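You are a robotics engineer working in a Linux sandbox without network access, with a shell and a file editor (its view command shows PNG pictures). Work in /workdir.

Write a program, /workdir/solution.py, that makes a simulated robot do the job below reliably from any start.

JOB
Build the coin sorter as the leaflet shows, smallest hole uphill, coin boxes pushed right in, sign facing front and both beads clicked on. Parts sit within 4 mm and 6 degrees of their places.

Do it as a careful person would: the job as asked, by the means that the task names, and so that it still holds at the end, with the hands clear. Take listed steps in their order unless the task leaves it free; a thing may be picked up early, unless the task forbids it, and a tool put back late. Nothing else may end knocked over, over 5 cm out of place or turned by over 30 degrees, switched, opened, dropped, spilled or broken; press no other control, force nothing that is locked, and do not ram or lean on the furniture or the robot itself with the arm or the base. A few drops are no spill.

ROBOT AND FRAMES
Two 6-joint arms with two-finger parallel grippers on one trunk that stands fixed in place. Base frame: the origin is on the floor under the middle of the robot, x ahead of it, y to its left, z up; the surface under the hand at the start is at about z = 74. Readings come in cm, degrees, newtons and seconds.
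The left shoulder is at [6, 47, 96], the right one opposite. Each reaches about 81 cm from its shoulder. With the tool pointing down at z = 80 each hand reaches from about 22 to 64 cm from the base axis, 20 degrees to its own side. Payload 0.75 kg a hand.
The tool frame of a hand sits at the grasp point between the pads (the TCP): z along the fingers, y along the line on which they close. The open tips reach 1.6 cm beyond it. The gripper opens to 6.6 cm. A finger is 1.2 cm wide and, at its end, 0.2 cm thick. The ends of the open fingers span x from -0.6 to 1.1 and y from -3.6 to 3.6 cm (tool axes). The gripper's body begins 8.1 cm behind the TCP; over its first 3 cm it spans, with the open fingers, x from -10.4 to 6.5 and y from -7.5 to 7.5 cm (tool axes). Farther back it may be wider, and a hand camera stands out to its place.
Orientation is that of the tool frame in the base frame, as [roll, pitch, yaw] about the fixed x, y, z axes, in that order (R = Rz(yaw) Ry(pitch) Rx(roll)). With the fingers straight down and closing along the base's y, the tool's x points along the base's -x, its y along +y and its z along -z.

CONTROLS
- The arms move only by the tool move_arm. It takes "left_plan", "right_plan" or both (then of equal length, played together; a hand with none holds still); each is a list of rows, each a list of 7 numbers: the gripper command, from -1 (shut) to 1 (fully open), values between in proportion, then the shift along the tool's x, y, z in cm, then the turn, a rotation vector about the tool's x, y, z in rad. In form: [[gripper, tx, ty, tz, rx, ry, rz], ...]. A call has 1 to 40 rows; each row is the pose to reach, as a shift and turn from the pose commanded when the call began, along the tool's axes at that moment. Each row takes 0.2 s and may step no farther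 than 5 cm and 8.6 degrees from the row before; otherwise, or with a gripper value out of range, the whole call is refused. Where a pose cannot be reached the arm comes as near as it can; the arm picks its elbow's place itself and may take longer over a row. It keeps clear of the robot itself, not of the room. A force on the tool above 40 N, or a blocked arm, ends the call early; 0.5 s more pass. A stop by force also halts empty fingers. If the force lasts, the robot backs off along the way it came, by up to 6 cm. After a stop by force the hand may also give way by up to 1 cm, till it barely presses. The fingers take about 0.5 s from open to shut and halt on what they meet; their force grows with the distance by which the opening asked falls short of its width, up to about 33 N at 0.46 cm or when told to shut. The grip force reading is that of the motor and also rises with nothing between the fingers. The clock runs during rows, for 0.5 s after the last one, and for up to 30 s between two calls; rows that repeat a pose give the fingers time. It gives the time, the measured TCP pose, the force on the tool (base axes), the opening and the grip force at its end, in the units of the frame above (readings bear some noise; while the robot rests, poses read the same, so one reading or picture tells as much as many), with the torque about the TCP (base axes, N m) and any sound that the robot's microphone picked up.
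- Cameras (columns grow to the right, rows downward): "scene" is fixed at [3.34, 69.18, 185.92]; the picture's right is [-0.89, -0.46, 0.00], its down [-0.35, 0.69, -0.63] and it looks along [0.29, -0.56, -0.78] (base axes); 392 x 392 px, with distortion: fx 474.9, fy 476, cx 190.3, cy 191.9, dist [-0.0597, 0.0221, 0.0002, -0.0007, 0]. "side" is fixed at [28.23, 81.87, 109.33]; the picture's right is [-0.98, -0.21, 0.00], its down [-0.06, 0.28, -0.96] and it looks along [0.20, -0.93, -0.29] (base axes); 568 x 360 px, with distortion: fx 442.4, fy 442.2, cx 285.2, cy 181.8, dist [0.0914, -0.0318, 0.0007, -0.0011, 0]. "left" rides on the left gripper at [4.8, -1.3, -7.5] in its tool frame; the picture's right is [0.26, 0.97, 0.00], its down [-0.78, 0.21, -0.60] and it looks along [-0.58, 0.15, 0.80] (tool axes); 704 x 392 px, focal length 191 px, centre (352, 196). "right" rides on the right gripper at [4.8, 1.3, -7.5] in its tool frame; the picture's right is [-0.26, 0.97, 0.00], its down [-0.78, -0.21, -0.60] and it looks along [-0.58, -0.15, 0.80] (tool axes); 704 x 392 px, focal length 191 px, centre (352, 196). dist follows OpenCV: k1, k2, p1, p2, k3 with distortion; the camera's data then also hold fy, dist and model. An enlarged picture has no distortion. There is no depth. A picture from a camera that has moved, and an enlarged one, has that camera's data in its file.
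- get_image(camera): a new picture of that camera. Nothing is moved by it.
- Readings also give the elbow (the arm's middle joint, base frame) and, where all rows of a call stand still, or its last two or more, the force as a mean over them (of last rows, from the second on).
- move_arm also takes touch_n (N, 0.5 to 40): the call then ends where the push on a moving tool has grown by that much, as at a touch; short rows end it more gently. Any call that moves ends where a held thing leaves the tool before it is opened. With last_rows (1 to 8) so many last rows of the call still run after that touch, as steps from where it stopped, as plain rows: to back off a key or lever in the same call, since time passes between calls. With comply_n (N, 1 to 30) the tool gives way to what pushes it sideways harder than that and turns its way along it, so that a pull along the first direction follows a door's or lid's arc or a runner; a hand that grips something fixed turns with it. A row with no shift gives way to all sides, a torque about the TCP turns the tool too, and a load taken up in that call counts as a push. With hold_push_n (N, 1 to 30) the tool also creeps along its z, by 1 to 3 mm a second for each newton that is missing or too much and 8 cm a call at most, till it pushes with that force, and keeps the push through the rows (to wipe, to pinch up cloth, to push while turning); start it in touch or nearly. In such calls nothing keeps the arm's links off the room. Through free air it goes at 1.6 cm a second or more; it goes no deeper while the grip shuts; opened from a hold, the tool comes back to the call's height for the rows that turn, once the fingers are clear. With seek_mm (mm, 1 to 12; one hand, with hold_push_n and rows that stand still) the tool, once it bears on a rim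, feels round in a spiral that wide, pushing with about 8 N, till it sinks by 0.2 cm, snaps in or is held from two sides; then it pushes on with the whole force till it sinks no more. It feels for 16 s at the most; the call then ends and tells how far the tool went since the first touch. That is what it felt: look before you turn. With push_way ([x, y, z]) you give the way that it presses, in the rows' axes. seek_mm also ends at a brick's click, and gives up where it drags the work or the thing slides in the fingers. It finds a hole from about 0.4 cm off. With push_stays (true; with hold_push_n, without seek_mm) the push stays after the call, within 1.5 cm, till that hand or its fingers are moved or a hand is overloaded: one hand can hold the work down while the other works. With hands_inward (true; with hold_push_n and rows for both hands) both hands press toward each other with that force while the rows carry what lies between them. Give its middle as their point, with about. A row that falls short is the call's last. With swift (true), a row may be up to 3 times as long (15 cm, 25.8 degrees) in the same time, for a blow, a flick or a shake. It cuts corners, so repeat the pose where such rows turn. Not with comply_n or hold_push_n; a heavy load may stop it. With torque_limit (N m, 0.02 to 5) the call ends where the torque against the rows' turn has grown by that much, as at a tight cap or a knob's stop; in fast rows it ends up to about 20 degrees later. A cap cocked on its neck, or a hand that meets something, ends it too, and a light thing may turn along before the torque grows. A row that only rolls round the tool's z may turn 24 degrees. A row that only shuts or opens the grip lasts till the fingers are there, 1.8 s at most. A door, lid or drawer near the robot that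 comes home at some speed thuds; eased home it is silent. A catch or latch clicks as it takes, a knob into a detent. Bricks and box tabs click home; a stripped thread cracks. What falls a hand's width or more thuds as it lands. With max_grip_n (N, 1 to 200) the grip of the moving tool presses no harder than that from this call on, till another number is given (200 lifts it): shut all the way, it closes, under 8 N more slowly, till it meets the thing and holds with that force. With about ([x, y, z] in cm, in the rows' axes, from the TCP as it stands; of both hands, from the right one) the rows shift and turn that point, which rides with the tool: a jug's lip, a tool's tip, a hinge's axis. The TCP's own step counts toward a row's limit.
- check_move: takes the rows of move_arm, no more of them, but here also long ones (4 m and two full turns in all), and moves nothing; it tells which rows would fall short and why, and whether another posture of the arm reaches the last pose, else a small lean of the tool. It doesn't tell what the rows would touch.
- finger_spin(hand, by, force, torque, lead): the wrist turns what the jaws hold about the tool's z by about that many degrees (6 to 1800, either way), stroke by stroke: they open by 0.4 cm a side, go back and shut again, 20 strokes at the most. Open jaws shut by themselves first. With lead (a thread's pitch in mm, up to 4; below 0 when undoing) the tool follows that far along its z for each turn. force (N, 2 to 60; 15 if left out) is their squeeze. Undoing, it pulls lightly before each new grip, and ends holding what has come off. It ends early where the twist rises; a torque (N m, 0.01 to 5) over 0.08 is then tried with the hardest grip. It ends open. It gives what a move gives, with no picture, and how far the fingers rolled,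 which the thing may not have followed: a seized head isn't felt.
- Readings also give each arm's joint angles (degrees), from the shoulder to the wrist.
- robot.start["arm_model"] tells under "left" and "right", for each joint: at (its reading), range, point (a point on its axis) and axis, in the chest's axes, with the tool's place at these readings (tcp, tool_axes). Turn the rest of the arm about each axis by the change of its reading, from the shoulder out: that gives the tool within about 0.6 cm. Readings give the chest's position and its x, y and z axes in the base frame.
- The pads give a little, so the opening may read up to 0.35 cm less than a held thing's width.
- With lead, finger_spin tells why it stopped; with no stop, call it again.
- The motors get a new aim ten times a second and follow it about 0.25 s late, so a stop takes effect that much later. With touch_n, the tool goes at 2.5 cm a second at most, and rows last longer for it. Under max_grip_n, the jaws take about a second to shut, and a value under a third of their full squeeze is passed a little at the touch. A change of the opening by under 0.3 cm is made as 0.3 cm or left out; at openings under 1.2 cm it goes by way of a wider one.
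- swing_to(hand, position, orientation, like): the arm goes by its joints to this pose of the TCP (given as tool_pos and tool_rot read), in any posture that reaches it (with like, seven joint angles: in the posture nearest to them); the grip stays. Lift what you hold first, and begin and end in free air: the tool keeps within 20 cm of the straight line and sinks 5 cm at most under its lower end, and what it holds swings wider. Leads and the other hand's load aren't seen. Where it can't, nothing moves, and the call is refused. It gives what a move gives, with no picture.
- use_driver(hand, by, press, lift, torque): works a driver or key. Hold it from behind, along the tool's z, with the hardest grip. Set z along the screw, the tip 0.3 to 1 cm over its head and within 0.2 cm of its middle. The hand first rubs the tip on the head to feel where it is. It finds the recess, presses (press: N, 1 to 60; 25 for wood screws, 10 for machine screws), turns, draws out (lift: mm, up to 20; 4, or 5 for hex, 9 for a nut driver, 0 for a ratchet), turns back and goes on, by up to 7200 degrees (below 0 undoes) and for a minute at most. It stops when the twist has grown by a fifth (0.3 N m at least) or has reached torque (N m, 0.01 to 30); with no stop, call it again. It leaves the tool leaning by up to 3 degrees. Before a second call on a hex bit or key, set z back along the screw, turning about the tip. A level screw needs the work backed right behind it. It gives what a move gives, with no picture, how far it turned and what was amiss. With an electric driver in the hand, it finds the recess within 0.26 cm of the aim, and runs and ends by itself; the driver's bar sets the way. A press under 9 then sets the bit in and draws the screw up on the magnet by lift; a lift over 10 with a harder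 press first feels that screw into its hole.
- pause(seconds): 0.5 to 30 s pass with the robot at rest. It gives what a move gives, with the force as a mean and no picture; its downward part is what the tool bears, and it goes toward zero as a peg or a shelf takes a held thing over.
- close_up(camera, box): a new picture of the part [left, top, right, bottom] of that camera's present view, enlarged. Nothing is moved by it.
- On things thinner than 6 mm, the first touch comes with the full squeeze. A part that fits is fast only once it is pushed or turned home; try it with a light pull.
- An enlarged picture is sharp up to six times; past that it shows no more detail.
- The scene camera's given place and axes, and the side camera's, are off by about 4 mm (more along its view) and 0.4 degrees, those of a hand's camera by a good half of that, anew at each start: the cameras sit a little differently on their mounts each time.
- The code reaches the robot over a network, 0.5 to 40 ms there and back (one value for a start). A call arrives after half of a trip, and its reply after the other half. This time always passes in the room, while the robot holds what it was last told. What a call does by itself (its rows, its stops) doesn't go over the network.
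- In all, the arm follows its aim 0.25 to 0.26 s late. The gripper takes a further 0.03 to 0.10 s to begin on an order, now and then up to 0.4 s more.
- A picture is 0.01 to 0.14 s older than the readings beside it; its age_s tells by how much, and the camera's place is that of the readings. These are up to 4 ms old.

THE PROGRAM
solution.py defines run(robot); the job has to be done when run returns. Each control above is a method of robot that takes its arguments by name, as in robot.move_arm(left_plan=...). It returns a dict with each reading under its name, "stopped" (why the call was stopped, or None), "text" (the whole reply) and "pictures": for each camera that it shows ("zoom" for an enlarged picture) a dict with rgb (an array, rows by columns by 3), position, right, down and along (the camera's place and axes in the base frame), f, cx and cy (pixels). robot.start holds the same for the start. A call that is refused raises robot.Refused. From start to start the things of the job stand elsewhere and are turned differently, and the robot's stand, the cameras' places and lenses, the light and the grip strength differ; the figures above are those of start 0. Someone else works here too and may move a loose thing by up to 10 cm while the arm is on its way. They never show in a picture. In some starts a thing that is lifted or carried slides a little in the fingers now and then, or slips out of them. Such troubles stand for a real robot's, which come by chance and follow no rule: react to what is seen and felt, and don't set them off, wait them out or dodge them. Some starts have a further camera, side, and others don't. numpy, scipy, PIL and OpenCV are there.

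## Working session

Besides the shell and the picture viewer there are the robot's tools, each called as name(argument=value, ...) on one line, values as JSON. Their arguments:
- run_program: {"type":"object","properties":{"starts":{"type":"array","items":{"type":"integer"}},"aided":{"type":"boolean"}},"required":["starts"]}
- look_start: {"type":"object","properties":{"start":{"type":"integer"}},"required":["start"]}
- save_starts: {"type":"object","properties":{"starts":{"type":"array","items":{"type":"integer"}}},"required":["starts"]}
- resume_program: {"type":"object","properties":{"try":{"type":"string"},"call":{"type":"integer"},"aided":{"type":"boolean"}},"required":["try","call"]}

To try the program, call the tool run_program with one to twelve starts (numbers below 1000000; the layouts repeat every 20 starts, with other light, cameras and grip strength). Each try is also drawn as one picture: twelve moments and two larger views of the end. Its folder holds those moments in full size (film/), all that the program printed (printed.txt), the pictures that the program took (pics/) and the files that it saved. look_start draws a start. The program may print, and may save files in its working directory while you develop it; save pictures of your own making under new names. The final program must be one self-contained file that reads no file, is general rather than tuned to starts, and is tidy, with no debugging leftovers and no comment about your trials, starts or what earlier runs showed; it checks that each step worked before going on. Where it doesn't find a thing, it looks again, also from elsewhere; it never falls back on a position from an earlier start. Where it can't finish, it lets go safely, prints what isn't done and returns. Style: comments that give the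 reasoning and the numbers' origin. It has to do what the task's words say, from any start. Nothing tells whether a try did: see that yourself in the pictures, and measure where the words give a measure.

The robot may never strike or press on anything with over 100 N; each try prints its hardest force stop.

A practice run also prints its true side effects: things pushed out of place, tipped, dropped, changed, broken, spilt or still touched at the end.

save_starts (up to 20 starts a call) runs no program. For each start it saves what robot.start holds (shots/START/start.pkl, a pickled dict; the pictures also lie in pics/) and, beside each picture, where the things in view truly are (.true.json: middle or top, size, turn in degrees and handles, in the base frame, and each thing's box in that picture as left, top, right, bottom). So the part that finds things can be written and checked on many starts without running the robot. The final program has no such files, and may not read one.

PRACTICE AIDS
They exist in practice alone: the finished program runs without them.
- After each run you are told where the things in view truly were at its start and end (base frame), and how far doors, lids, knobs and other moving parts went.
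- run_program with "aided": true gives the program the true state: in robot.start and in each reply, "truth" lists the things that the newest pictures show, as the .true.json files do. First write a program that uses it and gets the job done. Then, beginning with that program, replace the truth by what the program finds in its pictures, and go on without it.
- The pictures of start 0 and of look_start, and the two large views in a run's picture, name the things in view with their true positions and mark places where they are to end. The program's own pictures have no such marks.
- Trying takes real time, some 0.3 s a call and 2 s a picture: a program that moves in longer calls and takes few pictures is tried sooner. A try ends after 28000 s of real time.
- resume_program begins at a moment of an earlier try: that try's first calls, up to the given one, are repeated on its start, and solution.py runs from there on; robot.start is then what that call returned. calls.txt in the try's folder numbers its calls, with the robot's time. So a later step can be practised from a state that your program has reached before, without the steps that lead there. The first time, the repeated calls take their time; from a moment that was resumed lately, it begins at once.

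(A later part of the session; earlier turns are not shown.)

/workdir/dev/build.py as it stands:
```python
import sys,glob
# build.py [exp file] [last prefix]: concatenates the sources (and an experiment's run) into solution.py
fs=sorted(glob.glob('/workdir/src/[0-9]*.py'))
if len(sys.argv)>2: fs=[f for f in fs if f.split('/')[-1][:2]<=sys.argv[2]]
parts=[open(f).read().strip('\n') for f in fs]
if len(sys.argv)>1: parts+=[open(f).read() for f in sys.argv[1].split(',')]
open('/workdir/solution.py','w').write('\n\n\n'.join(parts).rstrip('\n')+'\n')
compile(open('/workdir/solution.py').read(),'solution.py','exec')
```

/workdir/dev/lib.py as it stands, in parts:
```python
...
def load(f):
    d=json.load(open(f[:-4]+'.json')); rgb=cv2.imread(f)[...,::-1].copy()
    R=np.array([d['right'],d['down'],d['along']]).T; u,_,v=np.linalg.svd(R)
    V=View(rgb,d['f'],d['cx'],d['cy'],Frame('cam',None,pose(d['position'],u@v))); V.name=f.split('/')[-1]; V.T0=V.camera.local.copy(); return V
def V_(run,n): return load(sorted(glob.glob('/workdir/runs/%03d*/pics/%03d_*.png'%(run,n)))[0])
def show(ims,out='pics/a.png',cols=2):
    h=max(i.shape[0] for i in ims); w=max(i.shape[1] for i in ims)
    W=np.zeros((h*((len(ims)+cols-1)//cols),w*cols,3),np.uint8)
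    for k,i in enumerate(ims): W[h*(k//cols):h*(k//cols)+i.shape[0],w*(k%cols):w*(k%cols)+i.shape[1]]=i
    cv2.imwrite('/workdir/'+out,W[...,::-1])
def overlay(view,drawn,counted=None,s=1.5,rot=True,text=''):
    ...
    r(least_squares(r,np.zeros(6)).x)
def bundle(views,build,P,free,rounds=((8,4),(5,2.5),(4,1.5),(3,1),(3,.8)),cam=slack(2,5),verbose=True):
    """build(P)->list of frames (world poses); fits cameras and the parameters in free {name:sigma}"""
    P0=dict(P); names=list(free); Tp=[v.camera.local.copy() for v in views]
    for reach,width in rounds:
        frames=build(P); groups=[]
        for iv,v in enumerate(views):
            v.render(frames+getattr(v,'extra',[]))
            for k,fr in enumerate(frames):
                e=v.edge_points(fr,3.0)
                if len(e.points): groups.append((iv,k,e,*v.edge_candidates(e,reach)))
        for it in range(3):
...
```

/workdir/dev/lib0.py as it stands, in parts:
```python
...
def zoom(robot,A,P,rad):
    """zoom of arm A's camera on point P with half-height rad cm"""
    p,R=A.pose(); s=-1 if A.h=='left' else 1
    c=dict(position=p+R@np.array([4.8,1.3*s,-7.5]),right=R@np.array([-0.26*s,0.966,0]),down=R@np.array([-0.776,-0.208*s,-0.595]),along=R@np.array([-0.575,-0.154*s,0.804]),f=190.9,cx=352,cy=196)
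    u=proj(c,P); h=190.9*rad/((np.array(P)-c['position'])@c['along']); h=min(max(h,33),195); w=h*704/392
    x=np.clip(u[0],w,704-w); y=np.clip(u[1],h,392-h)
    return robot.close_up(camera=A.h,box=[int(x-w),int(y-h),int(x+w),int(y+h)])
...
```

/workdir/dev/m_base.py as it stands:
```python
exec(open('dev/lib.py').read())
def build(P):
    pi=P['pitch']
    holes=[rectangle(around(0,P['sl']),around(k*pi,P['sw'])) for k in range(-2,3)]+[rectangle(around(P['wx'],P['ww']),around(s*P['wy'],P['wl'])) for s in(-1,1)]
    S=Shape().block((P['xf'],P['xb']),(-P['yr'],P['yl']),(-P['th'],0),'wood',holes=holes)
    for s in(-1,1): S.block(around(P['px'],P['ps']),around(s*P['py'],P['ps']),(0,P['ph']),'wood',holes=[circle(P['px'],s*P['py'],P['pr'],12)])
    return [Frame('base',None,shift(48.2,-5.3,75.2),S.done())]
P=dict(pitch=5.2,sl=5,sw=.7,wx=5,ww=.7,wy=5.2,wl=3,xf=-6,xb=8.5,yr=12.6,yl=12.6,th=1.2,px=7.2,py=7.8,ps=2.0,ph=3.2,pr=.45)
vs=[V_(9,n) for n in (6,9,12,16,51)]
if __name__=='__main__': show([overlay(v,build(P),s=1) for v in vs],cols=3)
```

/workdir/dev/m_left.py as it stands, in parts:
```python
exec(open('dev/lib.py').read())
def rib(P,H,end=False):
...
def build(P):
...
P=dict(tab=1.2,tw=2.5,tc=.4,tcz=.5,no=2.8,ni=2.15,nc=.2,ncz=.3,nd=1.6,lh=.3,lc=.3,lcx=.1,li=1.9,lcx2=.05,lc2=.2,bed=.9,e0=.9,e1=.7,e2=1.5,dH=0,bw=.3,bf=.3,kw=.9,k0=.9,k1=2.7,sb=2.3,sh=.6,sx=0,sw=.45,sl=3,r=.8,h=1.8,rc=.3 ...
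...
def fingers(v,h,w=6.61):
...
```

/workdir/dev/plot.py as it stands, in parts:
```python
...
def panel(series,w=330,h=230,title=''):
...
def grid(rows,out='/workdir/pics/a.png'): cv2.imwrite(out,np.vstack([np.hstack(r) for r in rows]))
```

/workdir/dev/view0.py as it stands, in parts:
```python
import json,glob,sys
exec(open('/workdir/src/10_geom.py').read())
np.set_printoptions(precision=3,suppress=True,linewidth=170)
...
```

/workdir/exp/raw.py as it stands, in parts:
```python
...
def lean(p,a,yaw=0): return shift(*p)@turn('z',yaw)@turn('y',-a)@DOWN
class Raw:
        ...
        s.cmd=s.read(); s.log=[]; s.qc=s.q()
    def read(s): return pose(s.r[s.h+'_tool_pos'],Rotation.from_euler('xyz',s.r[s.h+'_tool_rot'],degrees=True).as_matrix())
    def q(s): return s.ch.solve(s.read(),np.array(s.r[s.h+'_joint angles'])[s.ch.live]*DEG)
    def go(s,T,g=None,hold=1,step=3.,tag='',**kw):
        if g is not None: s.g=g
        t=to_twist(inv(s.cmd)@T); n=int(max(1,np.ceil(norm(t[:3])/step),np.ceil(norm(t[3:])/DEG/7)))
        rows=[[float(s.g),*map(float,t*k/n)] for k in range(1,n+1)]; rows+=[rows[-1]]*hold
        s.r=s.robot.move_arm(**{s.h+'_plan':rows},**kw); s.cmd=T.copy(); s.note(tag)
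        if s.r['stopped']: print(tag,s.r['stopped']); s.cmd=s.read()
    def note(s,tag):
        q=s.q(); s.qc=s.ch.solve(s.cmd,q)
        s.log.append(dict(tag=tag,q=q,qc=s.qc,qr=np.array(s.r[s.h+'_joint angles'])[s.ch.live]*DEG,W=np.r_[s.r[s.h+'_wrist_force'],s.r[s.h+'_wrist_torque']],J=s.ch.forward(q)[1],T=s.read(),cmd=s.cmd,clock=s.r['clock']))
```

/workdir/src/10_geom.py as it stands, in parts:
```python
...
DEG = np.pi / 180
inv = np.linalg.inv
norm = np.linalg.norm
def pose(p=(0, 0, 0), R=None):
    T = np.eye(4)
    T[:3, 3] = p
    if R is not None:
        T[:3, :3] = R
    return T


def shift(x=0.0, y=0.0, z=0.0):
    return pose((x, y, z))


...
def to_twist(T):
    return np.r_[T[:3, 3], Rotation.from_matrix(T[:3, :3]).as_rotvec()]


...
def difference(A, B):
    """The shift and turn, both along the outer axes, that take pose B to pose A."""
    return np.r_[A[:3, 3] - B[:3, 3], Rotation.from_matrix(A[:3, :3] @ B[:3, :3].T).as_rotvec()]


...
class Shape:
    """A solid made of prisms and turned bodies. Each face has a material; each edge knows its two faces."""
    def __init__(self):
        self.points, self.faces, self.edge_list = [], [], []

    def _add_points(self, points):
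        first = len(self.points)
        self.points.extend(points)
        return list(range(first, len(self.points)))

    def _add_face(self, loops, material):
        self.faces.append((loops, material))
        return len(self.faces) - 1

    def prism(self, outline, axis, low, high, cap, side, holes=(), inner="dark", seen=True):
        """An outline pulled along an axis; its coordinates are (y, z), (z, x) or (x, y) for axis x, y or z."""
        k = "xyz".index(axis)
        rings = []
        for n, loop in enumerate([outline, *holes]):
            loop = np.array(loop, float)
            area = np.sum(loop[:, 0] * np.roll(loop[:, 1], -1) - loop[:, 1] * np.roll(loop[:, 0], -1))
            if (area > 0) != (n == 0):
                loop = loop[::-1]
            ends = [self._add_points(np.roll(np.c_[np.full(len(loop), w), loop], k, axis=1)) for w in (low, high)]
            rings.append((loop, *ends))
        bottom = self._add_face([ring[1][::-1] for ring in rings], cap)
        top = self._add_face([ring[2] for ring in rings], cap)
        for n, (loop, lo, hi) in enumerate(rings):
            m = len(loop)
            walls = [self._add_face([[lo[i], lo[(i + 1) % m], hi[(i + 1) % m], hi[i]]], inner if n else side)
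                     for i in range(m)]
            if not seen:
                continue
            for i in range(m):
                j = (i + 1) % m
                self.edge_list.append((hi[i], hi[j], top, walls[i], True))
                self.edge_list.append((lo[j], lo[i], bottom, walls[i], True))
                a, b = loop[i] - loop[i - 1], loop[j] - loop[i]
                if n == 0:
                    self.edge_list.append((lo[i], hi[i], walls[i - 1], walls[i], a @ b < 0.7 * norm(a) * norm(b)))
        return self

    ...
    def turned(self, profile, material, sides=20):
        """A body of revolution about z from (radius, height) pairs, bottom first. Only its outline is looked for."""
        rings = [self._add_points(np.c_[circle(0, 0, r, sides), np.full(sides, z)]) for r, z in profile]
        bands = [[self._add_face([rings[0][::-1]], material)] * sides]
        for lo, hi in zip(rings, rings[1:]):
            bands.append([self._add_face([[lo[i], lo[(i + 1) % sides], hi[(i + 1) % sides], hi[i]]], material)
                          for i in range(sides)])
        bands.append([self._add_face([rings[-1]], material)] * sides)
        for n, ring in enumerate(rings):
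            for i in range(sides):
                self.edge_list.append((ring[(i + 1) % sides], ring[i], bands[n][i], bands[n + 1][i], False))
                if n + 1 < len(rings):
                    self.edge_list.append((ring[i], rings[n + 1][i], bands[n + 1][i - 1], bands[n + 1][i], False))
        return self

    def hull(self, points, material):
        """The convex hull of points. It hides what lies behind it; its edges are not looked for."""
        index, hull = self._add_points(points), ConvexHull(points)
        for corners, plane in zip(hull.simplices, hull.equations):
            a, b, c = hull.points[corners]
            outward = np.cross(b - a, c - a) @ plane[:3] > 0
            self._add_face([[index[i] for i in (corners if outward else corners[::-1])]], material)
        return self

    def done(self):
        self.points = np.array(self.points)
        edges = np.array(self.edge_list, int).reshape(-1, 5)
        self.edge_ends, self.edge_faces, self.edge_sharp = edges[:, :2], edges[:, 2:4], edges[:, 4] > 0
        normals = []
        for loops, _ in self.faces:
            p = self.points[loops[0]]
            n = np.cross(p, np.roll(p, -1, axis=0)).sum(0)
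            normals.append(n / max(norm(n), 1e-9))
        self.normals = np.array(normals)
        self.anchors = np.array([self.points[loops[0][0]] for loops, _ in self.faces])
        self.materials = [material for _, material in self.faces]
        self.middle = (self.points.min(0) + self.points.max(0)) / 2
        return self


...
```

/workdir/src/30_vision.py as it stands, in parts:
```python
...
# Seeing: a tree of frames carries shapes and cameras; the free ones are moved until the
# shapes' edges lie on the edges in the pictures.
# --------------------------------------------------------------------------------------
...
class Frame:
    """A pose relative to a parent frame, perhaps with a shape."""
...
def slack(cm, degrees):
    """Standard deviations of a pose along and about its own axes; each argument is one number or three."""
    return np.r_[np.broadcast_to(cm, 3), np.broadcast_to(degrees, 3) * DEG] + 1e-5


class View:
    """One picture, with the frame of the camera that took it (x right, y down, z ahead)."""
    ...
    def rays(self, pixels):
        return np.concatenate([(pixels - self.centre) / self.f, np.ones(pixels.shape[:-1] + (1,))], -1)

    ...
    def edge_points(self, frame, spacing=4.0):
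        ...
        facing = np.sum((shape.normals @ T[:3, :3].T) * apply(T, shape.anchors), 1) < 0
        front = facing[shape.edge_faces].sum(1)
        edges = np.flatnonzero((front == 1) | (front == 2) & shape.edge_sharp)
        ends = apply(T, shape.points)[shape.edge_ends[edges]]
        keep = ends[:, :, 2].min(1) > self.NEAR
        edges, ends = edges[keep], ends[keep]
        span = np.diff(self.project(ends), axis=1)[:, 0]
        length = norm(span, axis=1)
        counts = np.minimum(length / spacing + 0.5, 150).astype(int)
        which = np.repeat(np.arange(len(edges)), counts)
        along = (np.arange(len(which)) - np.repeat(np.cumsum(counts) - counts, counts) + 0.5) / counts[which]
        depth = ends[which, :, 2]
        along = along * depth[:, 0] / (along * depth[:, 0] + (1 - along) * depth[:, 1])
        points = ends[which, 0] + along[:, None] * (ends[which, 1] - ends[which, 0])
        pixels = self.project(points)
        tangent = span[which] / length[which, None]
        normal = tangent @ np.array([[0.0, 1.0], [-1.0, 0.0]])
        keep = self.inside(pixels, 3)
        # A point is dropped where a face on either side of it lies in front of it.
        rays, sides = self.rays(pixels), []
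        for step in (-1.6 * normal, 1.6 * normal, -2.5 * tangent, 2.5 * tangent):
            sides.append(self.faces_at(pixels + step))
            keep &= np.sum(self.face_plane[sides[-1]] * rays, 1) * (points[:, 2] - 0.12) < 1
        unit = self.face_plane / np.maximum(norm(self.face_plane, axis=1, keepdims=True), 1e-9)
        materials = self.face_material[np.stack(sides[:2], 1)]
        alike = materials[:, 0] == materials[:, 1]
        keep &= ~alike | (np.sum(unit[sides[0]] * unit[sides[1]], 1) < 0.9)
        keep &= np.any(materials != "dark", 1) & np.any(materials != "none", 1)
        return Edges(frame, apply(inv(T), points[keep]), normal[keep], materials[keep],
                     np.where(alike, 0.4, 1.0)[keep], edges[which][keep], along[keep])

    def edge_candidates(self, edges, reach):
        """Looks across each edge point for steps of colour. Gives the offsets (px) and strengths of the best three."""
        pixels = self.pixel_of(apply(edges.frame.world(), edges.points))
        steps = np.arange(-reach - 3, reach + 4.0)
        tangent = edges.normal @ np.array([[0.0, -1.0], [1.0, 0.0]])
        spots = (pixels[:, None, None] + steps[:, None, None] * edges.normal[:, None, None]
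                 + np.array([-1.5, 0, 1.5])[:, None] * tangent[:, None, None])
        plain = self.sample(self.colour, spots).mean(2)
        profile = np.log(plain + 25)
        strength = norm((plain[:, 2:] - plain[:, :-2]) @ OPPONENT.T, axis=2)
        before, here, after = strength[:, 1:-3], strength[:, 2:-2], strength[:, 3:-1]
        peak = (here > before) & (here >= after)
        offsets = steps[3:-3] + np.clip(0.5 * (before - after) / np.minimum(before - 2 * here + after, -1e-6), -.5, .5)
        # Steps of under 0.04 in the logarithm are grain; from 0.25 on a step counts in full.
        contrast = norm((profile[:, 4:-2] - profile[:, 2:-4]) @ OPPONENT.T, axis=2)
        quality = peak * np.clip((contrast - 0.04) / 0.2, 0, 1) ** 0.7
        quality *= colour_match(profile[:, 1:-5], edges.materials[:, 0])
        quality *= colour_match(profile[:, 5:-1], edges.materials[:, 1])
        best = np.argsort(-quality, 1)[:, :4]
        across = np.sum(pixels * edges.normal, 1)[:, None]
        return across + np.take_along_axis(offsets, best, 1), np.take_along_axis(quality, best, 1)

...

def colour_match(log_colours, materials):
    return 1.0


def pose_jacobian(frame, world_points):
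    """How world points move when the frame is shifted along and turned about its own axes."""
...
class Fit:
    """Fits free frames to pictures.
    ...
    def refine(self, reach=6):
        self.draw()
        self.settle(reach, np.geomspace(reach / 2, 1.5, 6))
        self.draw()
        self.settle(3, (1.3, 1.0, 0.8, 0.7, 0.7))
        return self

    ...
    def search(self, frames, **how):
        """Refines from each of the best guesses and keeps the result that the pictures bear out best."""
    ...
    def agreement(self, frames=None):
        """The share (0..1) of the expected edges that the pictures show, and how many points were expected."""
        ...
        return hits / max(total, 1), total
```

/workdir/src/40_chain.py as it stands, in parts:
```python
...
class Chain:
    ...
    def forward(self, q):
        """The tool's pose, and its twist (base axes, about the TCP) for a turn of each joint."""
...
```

View /workdir/pics/b.png

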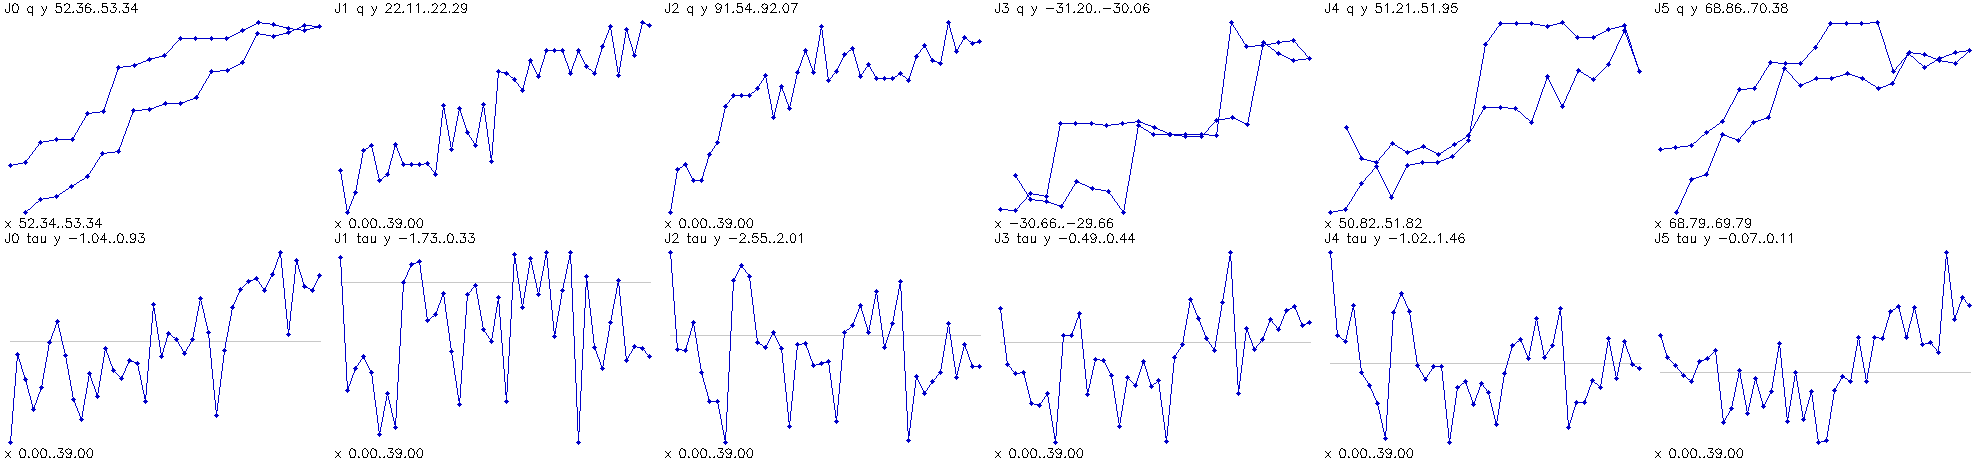

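View /workdir/pics/a.png

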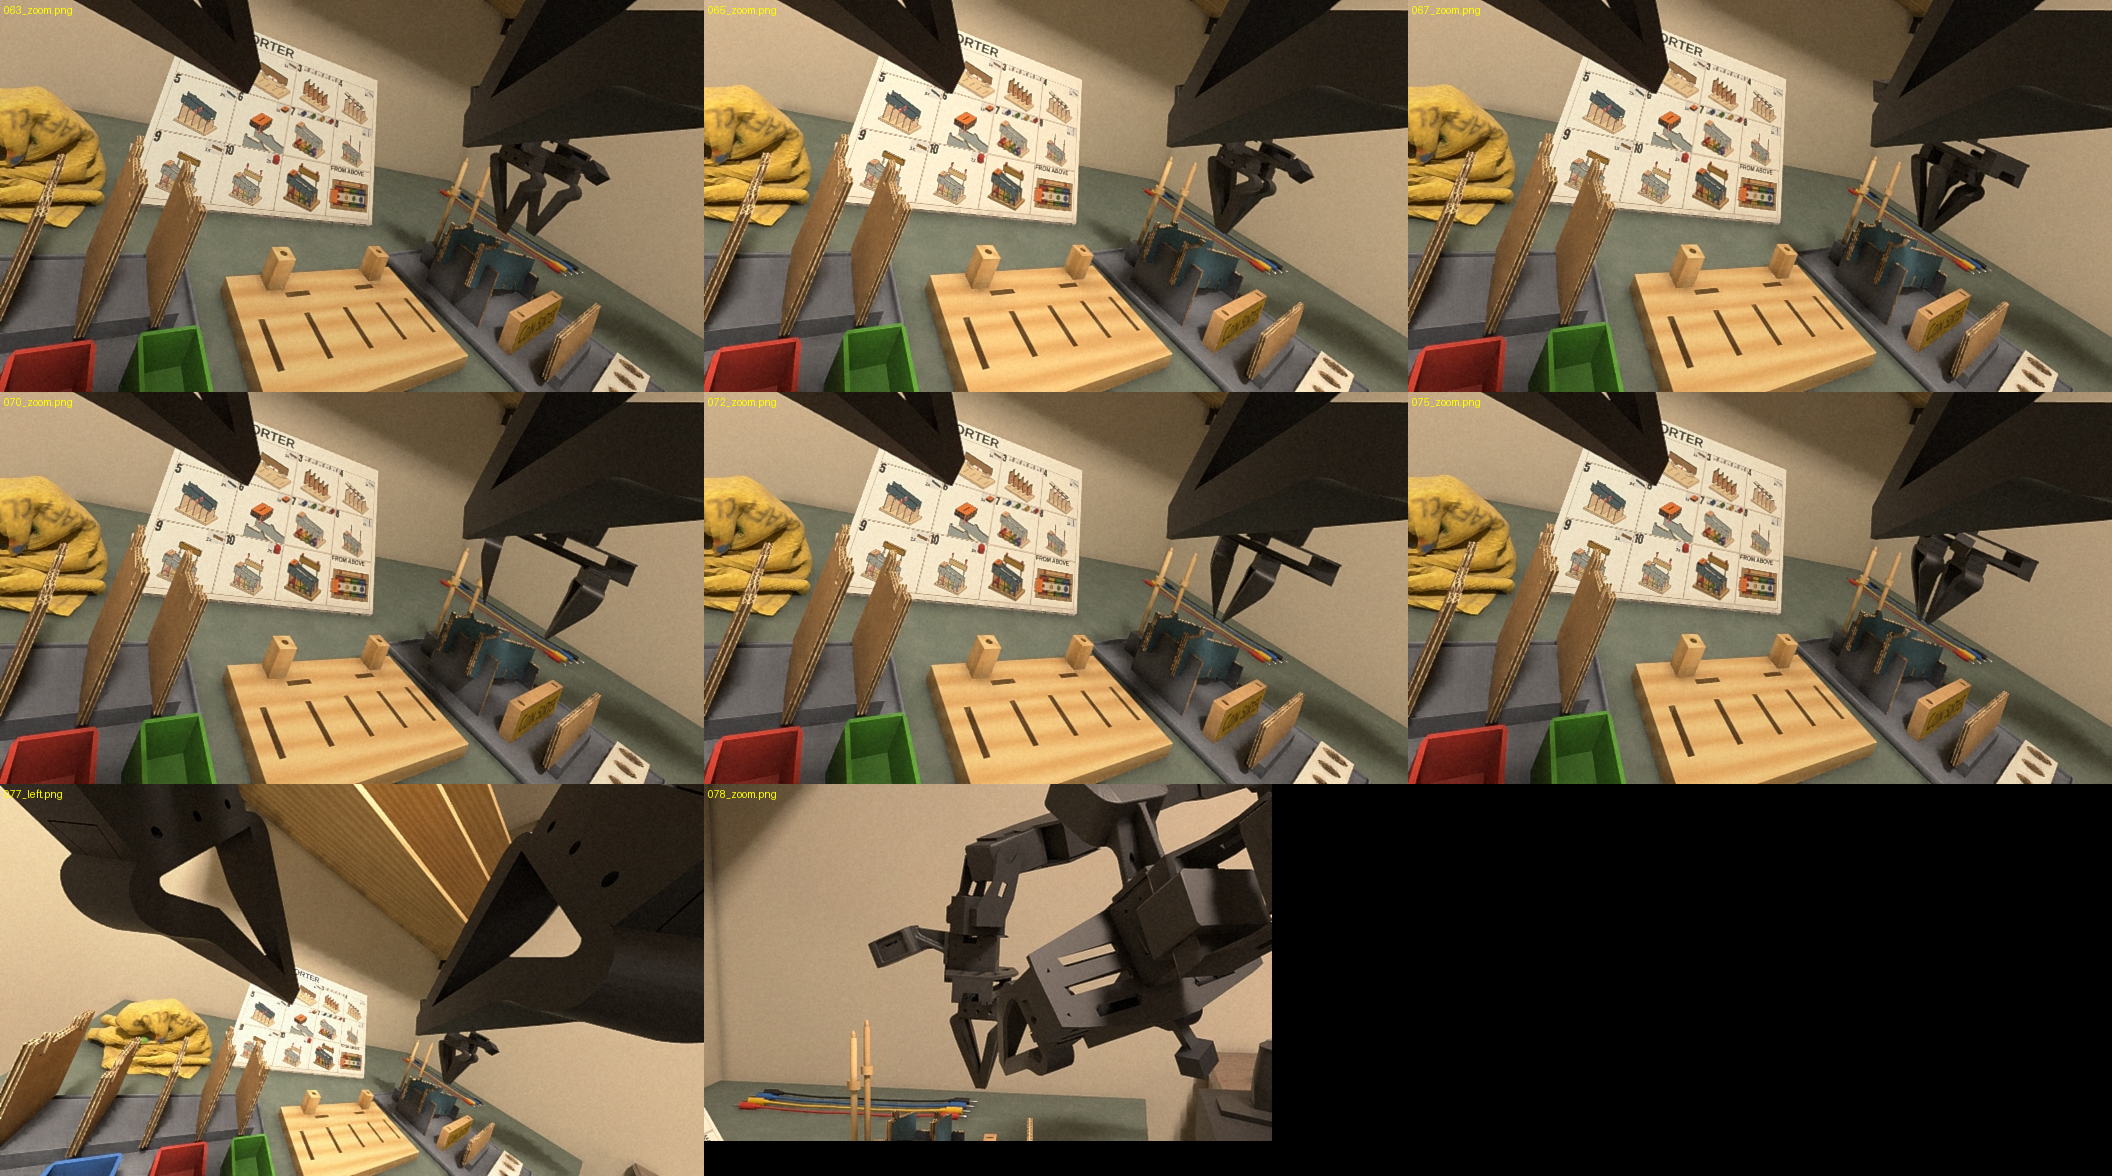

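```bash
cd /workdir && cat > exp/e3.py <<'E'
def rows_to(A,Ts,**kw):
    A.r=A.robot.move_arm(**{A.h+'_plan':[[1.,*map(float,to_twist(inv(A.cmd)@T))] for T in Ts]},**kw); A.cmd=Ts[-1].copy()
def run(robot):
    L,R=Raw(robot,'left'),Raw(robot,'right')
    L.go(lean([30,40,100],0))
    A=R; A.go(lean([41,-8,90],35),tag='go'); q0=A.qc.copy(); F=lambda q:A.ch.forward(q)[0]
    kick=np.array([0,1,0,0,0,0])*DEG
    q0[1]-=0.3*DEG
    seq=np.r_[np.linspace(0,1,13)[1:],np.linspace(1,0,13)[1:]]
    for s in seq:
        q=q0+s*np.array([1,0,0,1,1,1])*DEG
        rows_to(A,[F(q+.6*kick),F(q-.6*kick),F(q),F(q),F(q)]); A.note('kick')
    for d in np.eye(3):
      for s in (1,2,3,2,1,0,-1,-2,-1,0):
        A.go(shift(*(d*s*(.35 if d[2]==0 else .9)))@F(q0),hold=2,tag='cam'); robot.close_up(camera='right',box=[172,0,532,200])
    pickle.dump((L.log,R.log),open('log.pkl','wb'))
E
python3 dev/build.py exp/raw.py,exp/e3.py 40
```

```text
(no output)
```

run_program(starts=[0])

```text
start 0: the program ran to its end; ended at 76 s after 86 calls; force stops 0; side effects: none; picture: runs/012_start0/film.png
truly, at the start (base frame, cm): stop wall middle [38.4, -37.7, 77.7], turned -85.0 degrees; upright rib middle [56.0, 18.7, 81.0], turned -90.0 degrees; upright rib middle [56.0, 33.7, 80.5], turned -90.0 degrees; upright rib middle [56.0, 13.7, 80.1], turned -90.0 degrees; upright rib middle [56.0, 23.7, 79.6], turned -90.0 degrees; upright rib middle [56.0, 28.7, 79.6], turned -90.0 degrees; holed ramp middle [32.9, -38.2, 75.6], turned -85.0 degrees; side rail middle [53.7, -36.2, 80.0], turned -85.0 degrees; side rail middle [48.9, -36.7, 80.0], turned -85.0 degrees; coin slot block middle [33.2, 29.7, 75.6], turned 0.0 degrees; coin box middle [43.7, 20.3, 76.1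], turned -90.0 degrees; coin box middle [43.7, 33.9, 76.1], turned -90.0 degrees; coin box middle [43.7, 13.5, 76.1], turned -90.0 degrees; coin box middle [43.7, 27.1, 76.1], turned -90.0 degrees; sign post middle [58.3, -30.8, 84.1], turned -85.0 degrees; sign post middle [59.3, -40.8, 84.1], turned -85.0 degrees
truly, at the end (base frame, cm): stop wall middle [38.4, -37.7, 77.7], turned -85.0 degrees; upright rib middle [56.0, 18.7, 81.0], turned -90.0 degrees; upright rib middle [56.0, 33.7, 80.5], turned -90.0 degrees; upright rib middle [56.0, 13.7, 80.1], turned -90.0 degrees; upright rib middle [56.0, 23.7, 79.6], turned -90.0 degrees; upright rib middle [56.0, 28.7, 79.6], turned -90.0 degrees; holed ramp middle [32.9, -38.2, 75.6], turned -85.0 degrees; side rail middle [53.7, -36.2, 80.0], turned -85.0 degrees; side rail middle [48.9, -36.7, 80.0], turned -85.0 degrees; coin slot block middle [33.2, 29.7, 75.6], turned 0.0 degrees; coin box middle [43.7, 20.3, 76.1], turned -90.0 degrees; coin box middle [43.7, 33.9, 76.1], turned -90.0 degrees; coin box middle [43.7, 13.5, 76.1], turned -90.0 degrees; coin box middle [43.7, 27.1, 76.1], turned -90.0 degrees; sign post middle [58.3, -30.8, 84.1], turned -85.0 degrees; sign post middle [59.3, -40.8, 84.1], turned -85.0 degrees
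```

```bash
cd /workdir && cat > dev/t4.py <<'E'
import pickle,sys; sys.path.insert(0,'dev'); from plot import *
exec(open('dev/m_base.py').read().split('vs=')[0]); exec('def fingers'+open('dev/m_left.py').read().split('def fingers')[1])
P.update(sl=5.1,sw=.68,wx=5.05,ww=.68,wy=5,wl=3.1,xb=8.2,yr=12.5,yl=12.5,th=1.4,px=6.9,py=7.5,ps=2.2,ph=3.4,pr=.43)
LOG=pickle.load(open('runs/012_start0/log.pkl','rb'))[1]
D=[e for e in LOG if e['tag']=='kick']
tau=lambda e,j:(e['J'].T@(e['W']*[.01,.01,.01,1,1,1]))[j]
rows=[[panel([(np.degrees([e['qc'][j] for e in D]) if j not in(1,2) else np.arange(len(D)),np.degrees([e['q'][j] for e in D]))],title='J%d q'%j) for j in range(6)],[panel([(np.arange(len(D)),np.array([tau(e,j) for e in D]))],title='J%d tau'%j) for j in range(6)]]
B=build(P)[0]; B.local=shift(48.5,-6,75.4)
D=[e for e in LOG if e['tag']=='cam']; fs=sorted(glob.glob('runs/012_start0/pics/*zoom.png')); E=[]; corr=np.eye(4)
for k,(e,f) in enumerate(zip(D,fs)):
    v=load(f); fingers(v,'right'); M=inv(e['T'])@v.camera.local
    H=Frame('h',None,e['T']@corr); v.camera.parent=H; v.camera.local=M
    fit=Fit([(v,[B]+v.extra,[B])],{H:slack(1,3)})
    (fit.search([H]) if k==0 else fit).refine().refine()
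    corr=inv(e['T'])@H.local; E.append(difference(H.local,e['T']))
    if k==0: show([overlay(v,[B]+v.extra,[B],s=1)],'pics/b.png',1); print(fit.agreement(),np.sqrt(np.diag(fit.covariance)))
E=np.array(E)*[1,1,1,57.3,57.3,57.3]
rows.append([panel([(np.arange(30),E[:,j])],title='true-read %d'%j) for j in range(6)])
rows.append([panel([(np.arange(30),np.degrees([e['q'][j] for e in D]))],title='q %d'%j) for j in range(6)])
grid(rows)
E
python3 dev/t4.py
```

```text
(np.float64(0.974863821517504), np.float64(721.4000000000001)) [0.023 0.029 0.01  0.001 0.001 0.001]
```

View /workdir/pics/a.png

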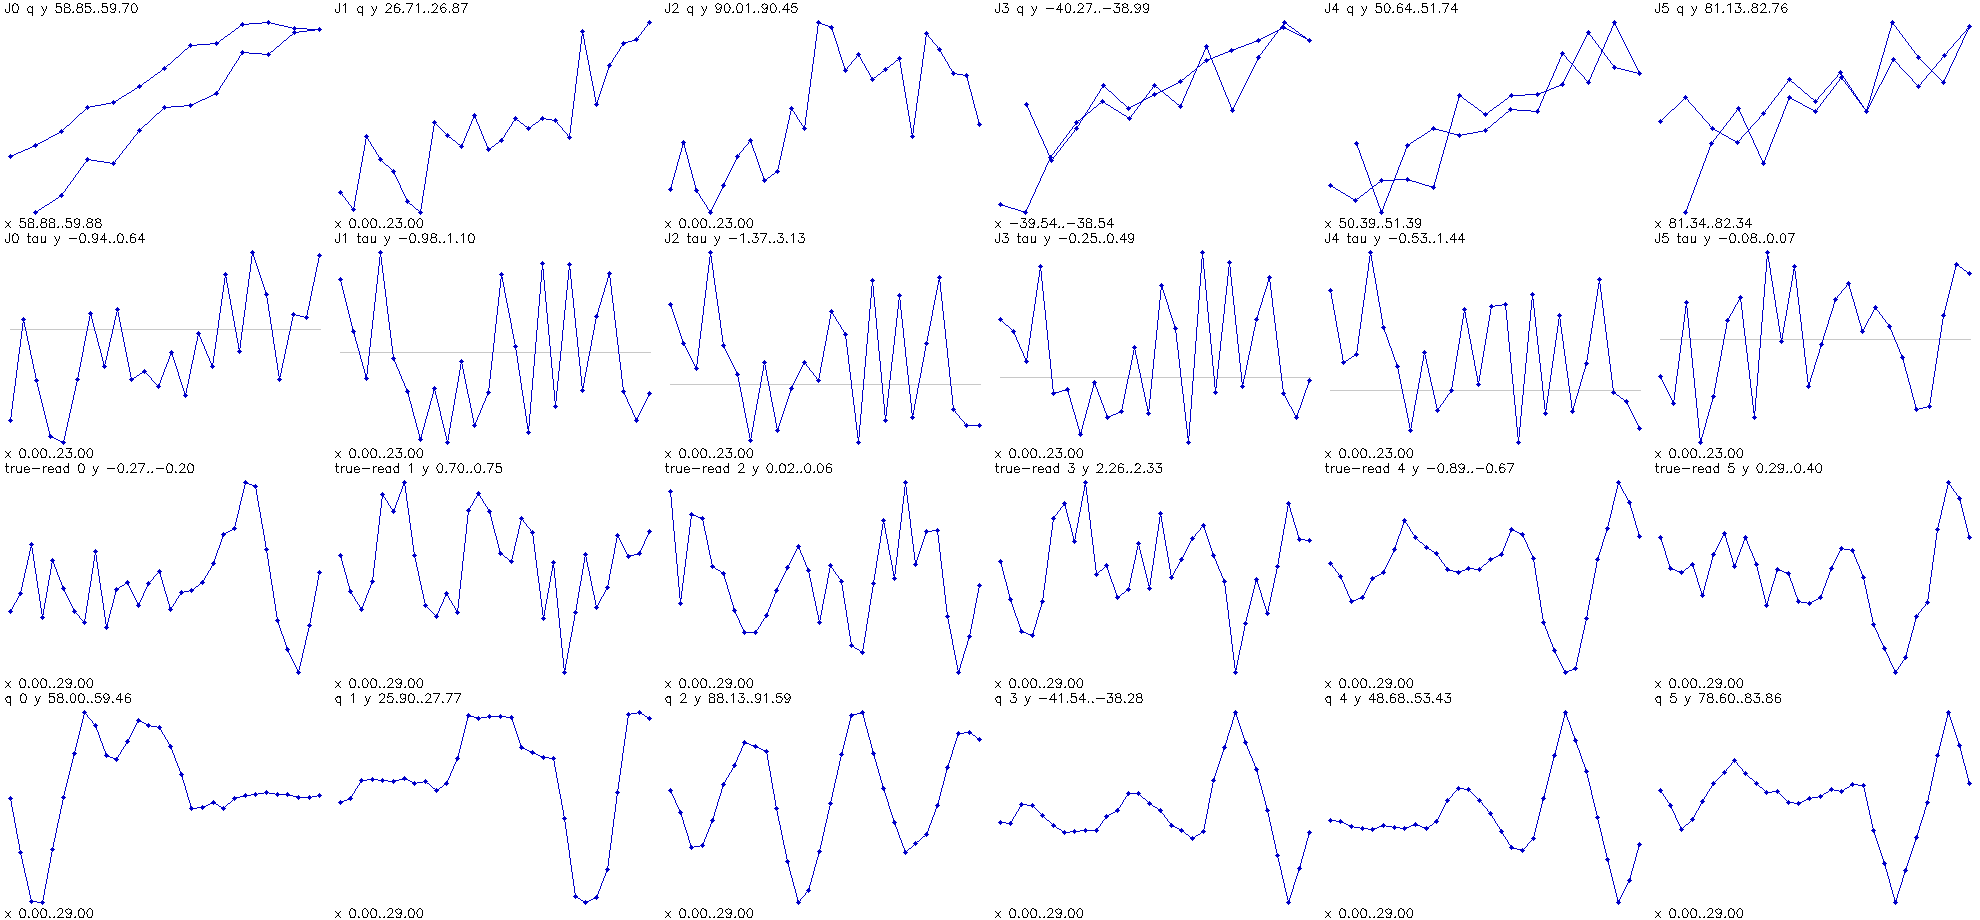

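```bash
cd /workdir
python3 - <<'E'
import json,glob,numpy as np
np.set_printoptions(precision=2,suppress=True,linewidth=200)
for s in range(20):
    T={}
    for f in glob.glob('shots/%d/pics/*.true.json'%s)+glob.glob('shots/%d/*.true.json'%s):
        d=json.load(open(f)); d=d if isinstance(d,list) else d.get('things',d)
        for t in d: T[json.dumps(t.get('middle'))]=t
    if s==0:
        for t in T.values(): print({k:v for k,v in t.items() if k!='box'})
    ribs=sorted([t for t in T.values() if 'rib' in t['name']],key=lambda t:t['middle'][1])
    print(s,[round(t['size'][2],1) for t in ribs],np.array(ribs[0]['middle']),[ (t['name'][:9],np.array(t['middle'][:2]).round(1).tolist()) for t in T.values() if 'wall' in t['name'] or 'block' in t['name']],len(T))
E
```

```text
{'name': 'sign post', 'centre': [59.3, -40.8, 84.1], 'size': [1.6, 1.6, 19.5], 'yaw': -85.0, 'tilt': 0, 'foot_top_z': [74.4, 93.9]}Traceback (most recent call last):
  File "<stdin>", line 11, in <module>
IndexError: list index out of range
```

```bash
cd /workdir && python3 - <<'E'
import json,glob,numpy as np
np.set_printoptions(precision=2,suppress=True,linewidth=200)
for s in range(20):
    T={}
    for f in glob.glob('shots/%d/pics/*.true.json'%s)+glob.glob('shots/%d/*.true.json'%s):
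        d=json.load(open(f)); d=d if isinstance(d,list) else d.get('things',d)
        for t in d: T[json.dumps(t.get('centre'))]=t
    if s==3:
        for t in T.values(): print(*[v for k,v in t.items() if k!='box'])
    ribs=sorted([t for t in T.values() if 'rib' in t['name']],key=lambda t:t['centre'][1])
    print(s,[round(t['size'][2],1) for t in ribs],ribs[0]['centre'][:2],[ t['centre'][:2]+[t['yaw']] for t in sorted(T.values(),key=lambda t:t['name']) if 'wall' in t['name'] or 'block' in t['name']],len(T))
E
```

```text
0 [11.0, 12.8, 10.1, 10.0, 11.9] [56.0, 13.7] [[33.2, 29.7, 0.0], [38.4, -37.7, -85.0]] 16
1 [11.0, 12.8, 10.1, 10.0, 11.9] [66.0, 13.7] [[43.2, 29.7, 0.0], [47.6, -36.7, -93.0]] 16
2 [11.0, 12.8, 10.1, 10.0, 11.9] [56.0, 13.7] [[33.2, 29.7, 0.0], [38.0, -35.7, -90.0]] 16
stop wall [48.0, -35.7, 77.7] [21.4, 0.6, 6.3] -90.0 0 [74.6, 80.9]
upright rib [66.0, 18.7, 81.0] [0.6, 9.2, 12.8] -90.0 0 [74.6, 87.4]
upright rib [66.0, 33.7, 80.5] [0.6, 9.2, 11.9] -90.0 0 [74.6, 86.5]
upright rib [66.0, 13.7, 80.1] [0.6, 9.2, 11.0] -90.0 0 [74.6, 85.6]
upright rib [66.0, 23.7, 79.6] [0.6, 9.2, 10.1] -90.0 0 [74.6, 84.7]
upright rib [66.0, 28.7, 79.6] [0.6, 9.2, 10.0] -90.0 0 [74.6, 84.6]
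holed ramp [42.5, -35.7, 75.6] [23.6, 3.8, 0.9] -90.0 0 [75.2, 76.1]
side rail [63.4, -35.7, 80.0] [25.3, 0.6, 10.3] -90.0 0 [74.9, 85.2]
side rail [58.6, -35.7, 80.0] [25.3, 0.6, 10.3] -90.0 0 [74.9, 85.2]
coin slot block [43.2, 29.7, 75.6] [4.4, 6.4, 2.4] 0.0 0 [74.4, 76.8]
coin box [53.7, 20.3, 76.1] [4.3, 10.8, 3.4] -90.0 0 [74.4, 77.8]
coin box [53.7, 33.9, 76.1] [4.3, 10.8, 3.4] -90.0 0 [74.4, 77.8]
coin box [53.7, 13.5, 76.1] [4.3, 10.8, 3.4] -90.0 0 [74.4, 77.8]
coin box [53.7, 27.1, 76.1] [4.3, 10.8, 3.4] -90.0 0 [74.4, 77.8]
sign post [68.5, -30.7, 84.1] [1.6, 1.6, 19.5] -90.0 0 [74.4, 93.9]
sign post [68.5, -40.7, 84.1] [1.6, 1.6, 19.5] -90.0 0 [74.4, 93.9]
3 [11.0, 12.8, 10.1, 10.0, 11.9] [66.0, 13.7] [[43.2, 29.7, 0.0], [48.0, -35.7, -90.0]] 16
4 [11.0, 12.8, 10.1, 10.0, 11.9] [61.0, 13.7] [[38.2, 29.7, 0.0], [43.0, -35.7, -90.0]] 16
5 [11.0, 12.8, 10.1, 10.0, 11.9] [51.0, 8.7] [[28.2, 24.7, 0.0], [33.2, -42.7, -87.0]] 16
6 [11.0, 12.8, 10.1, 10.0, 11.9] [56.0, 13.7] [[33.2, 29.7, 0.0], [38.0, -35.7, -90.0]] 16
7 [11.0, 12.8, 10.1, 10.0, 11.9] [56.0, 13.7] [[33.2, 29.7, 0.0], [38.0, -35.7, -90.0]] 16
8 [11.0, 12.8, 10.1, 10.0, 11.9] [61.0, 8.7] [[38.2, 24.7, 0.0], [43.0, -40.7, -90.0]] 16
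9 [11.0, 12.8, 10.1, 10.0, 11.9] [51.1, 3.9] [[27.8, 19.1, 2.0], [33.0, -45.7, -90.0]] 16
10 [11.0, 12.8, 10.1, 10.0, 11.9] [56.0, 8.7] [[33.2, 24.7, 0.0], [38.4, -41.5, -84.0]] 16
11 [11.0, 12.8, 10.1, 10.0, 11.9] [56.0, 13.7] [[33.2, 29.7, 0.0], [37.5, -35.4, -93.0]] 16
12 [11.0, 12.8, 10.1, 10.0, 11.9] [51.0, 8.7] [[28.2, 24.7, 0.0], [32.7, -42.9, -88.0]] 16
13 [11.0, 12.8, 10.1, 10.0, 11.9] [56.0, 13.7] [[33.2, 29.7, 0.0], [38.0, -35.7, -90.0]] 16
14 [11.0, 12.8, 10.1, 10.0, 11.9] [51.0, 13.7] [[28.2, 29.7, 0.0], [32.5, -37.2, -91.0]] 16
15 [11.0, 12.8, 10.1, 10.0, 11.9] [61.0, 8.7] [[38.2, 24.7, 0.0], [42.5, -42.1, -92.0]] 16
16 [11.0, 12.8, 10.1, 10.0, 11.9] [66.0, 13.7] [[43.2, 29.7, 0.0], [48.0, -35.7, -90.0]] 16
17 [11.0, 12.8, 10.1, 10.0, 11.9] [55.6, 14.0] [[32.2, 29.1, 2.0], [38.0, -35.7, -90.0]] 16
18 [11.0, 12.8, 10.1, 10.0, 11.9] [56.0, 8.7] [[33.2, 24.7, 0.0], [37.8, -40.1, -94.0]] 16
19 [11.0, 12.8, 10.1, 10.0, 11.9] [66.0, 13.7] [[43.2, 29.7, 0.0], [48.0, -35.7, -90.0]] 16
```

```bash
cd /workdir && python3 - <<'E'
import re
s=open('src/10_geom.py').read()
s=s.replace('''        self.points, self.faces, self.edge_list = [], [], []

    def _add_points(self, points):
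        first = len(self.points)
        self.points.extend(points)
        return list(range(first, len(self.points)))
''','''        self.points, self.faces, self.edge_list, self.bounds = [], [], [], []

    def _add_points(self, points):
        first = len(self.points)
        self.points.extend(points)
        return list(range(first, len(self.points)))

    def _add_bounds(self, index):
        points = np.array(self.points)[index]
        self.bounds.append((points.min(0), points.max(0)))
''')
s=s.replace('''        bottom = self._add_face([ring[1][::-1] for ring in rings], cap)
''','''        return self._join(rings, cap, side, inner, seen)

    def loft(self, lower, upper, material):
        """The solid between two level outlines of (x, y, z) points that run anticlockwise."""
        rings = [(np.array(lower)[:, :2], self._add_points(lower), self._add_points(upper))]
        return self._join(rings, material, material, None, True)

    def _join(self, rings, cap, side, inner, seen):
        self._add_bounds(rings[0][1] + rings[0][2])
        bottom = self._add_face([ring[1][::-1] for ring in rings], cap)
''')
s=s.replace('''        for lo, hi in zip(rings, rings[1:]):
            bands.append(''','''        for lo, hi in zip(rings, rings[1:]):
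            self._add_bounds(lo + hi)
            bands.append(''')
s=s.replace('''        index, hull = self._add_points(points), ConvexHull(points)
''','''        index, hull = self._add_points(points), ConvexHull(points)
        self._add_bounds(index)
''')
s=s.replace('''        self.materials = [material for _, material in self.faces]
        self.middle = (self.points.min(0) + self.points.max(0)) / 2
        return self
''','''        self.bounds = np.array(self.bounds)
        self.middle = (self.points.min(0) + self.points.max(0)) / 2
        # The skin stands for the solid when it is moved among others: points along its edges, about 0.8 cm apart.
        skin = np.concatenate([np.linspace(a, b, int(norm(a - b) / 0.8) + 2) for loops, _ in self.faces
                               for a, b in zip(self.points[loops[0]], np.roll(self.points[loops[0]], 1, 0))])
        self.skin = skin[np.unique(np.rint(skin / 0.5), axis=0, return_index=True)[1]]
        return self
''')
open('src/10_geom.py','w').write(s)
s=open('src/30_vision.py').read()
s=s.replace('''        counts = np.minimum(length / spacing + 0.5, 150).astype(int)
''','''        counts = np.minimum(length / spacing + edges * 0.618 % 1, 150).astype(int)   # short edges take turns
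''')
s=s.replace('''        rays, sides = self.rays(pixels), []
''','''        rays, sides = self.rays(pixels), []
        depth = points[:, 2] - np.where(shape.edge_sharp[edges[which]], 0.12, 0.6)
''').replace("* (points[:, 2] - 0.12) < 1","* depth < 1")
s=s.replace('''        quality *= colour_match(profile[:, 1:-5], edges.materials[:, 0])
        quality *= colour_match(profile[:, 5:-1], edges.materials[:, 1])
''','').replace('''def colour_match(log_colours, materials):
    return 1.0


''','')
open('src/30_vision.py','w').write(s)
E
cat > dev/t5.py <<'E'
exec(open('dev/lib.py').read())
def finger(P,k):
    up=[(P['x0'],0,P['z0']),(P['x1'],0,P['z0']),(P['x1'],P['t'],P['z0']),(P['x0'],P['t'],P['z0'])]
    lo=[(P['xa'],P['ya'],-3.6),(P['xb'],P['ya'],-3.6),(P['xb'],P['yc'],-3.6),(P['xa'],P['yb'],-3.6)]
    m=lambda a:(np.array(a)*[1,k,1])[::k]
    S=Shape().loft(m(lo),m(up),'finger')
    for pts in ([(x,y,z) for x,z in((2,-3.5),(2.75,-4.2),(3,-5),(2.75,-5.7),(2.2,-6.1)) for y in(.5,2.7)],[(x,y,z) for x,z in((-1.1,-3.5),(2.1,-3.5),(-1.7,-6),(2.25,-6),(-1.7,-9),(2.25,-9)) for y in(.45,2.7)]):
        S.hull(np.array(pts)*[1,k,1],'finger')
    return S.done()
def build(P): return [Frame('f',None,shift(0,k*3.305,0),finger(P,k)) for k in(-1,1)]
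P=dict(x0=.17,x1=1.11,z0=1.42,t=.2,xa=-.96,xb=2.07,ya=.5,yb=1.9,yc=2.0)
vs=[]
for s in range(20):
    st=pickle.load(open('shots/%d/start.pkl'%s,'rb'))
    for h in('left','right'):
        p=st['pictures'][h]; T=pose(st[h+'_tool_pos'],Rotation.from_euler('xyz',st[h+'_tool_rot'],degrees=True).as_matrix())
        C=inv(T)@pose(p['position'],Rotation.from_matrix(np.array([p['right'],p['down'],p['along']]).T).as_matrix())
        v=View(p['rgb'],p['f'],p['cx'],p['cy'],Frame('c',None,C)); v.name='%d%s f%.1f'%(s,h,p['f']); v.T0=C.copy(); vs.append(v)
print([np.round(v.T0[:3,3],2) for v in vs[:6]],sorted(set(v.f for v in vs)))
F=build(P)
for v in vs:
    Fit([(v,F,F)],{v.camera:slack(.25,.25)}).search([v.camera])
import copy
starts=[v.camera.local.copy() for v in vs]
src=open('dev/lib.py').read(); exec(src[src.index('def bundle'):].replace('Tp=[v.camera.local.copy() for v in views]','Tp=[v.T0 for v in views]'))
F=bundle(vs,build,P,{k:.2 for k in P},cam=slack(.22,.23))
D=np.array([difference(v.camera.local,v.T0) for v in vs])*[1,1,1,57.3,57.3,57.3]; print(D[::2].mean(0),D[1::2].mean(0),D.std(0))
print([round(Fit([(v,F,F)],{v.camera:slack(.01,.01)}).refine().agreement()[0],2) for v in vs])
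show([overlay(v,F,s=1.5) for v in vs[2:6]],cols=2)
E
time python3 dev/t5.py
```

```text
[array([ 4.71, -1.31, -7.54]), array([ 4.72,  1.24, -7.44]), array([ 4.74, -1.25, -7.52]), array([ 4.76,  1.28, -7.42]), array([ 4.81, -1.29, -7.54]), array([ 4.79,  1.23, -7.44])] [190.9]
x0=-0.483(0.035) x1=0.866(0.034) z0=1.670(0.029) t=-0.004(0.006) xa=-1.244(0.048) xb=1.847(0.036) ya=0.525(0.020) yb=1.900(0.200) yc=2.558(0.037)
[ 0.068  0.039 -0.058 -0.008  0.018  0.091] [ 0.017 -0.042 -0.062 -0.045 -0.016  0.075] [0.163 0.134 0.147 0.143 0.043 0.138]
[np.float64(0.65), np.float64(0.65), np.float64(0.51), np.float64(0.64), np.float64(0.66), np.float64(0.59), np.float64(0.6), np.float64(0.63), np.float64(0.61), np.float64(0.63), np.float64(0.6), np.float64(0.61), np.float64(0.66), np.float64(0.62), np.float64(0.55), np.float64(0.64), np.float64(0.51), np.float64(0.66), np.float64(0.6), np.float64(0.62), np.float64(0.66), np.float64(0.64), np.float64(0.63), np.float64(0.6), np.float64(0.61), np.float64(0.59), np.float64(0.64), np.float64(0.54), np.float64(0.67), np.float64(0.58), np.float64(0.5), np.float64(0.59), np.float64(0.6), np.float64(0.63), np.float64(0.65), np.float64(0.58), np.float64(0.66), np.float64(0.62), np.float64(0.61), np.float64(0.63)]
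real	0m15.202s
user	0m16.148s
sys	0m1.607s
```

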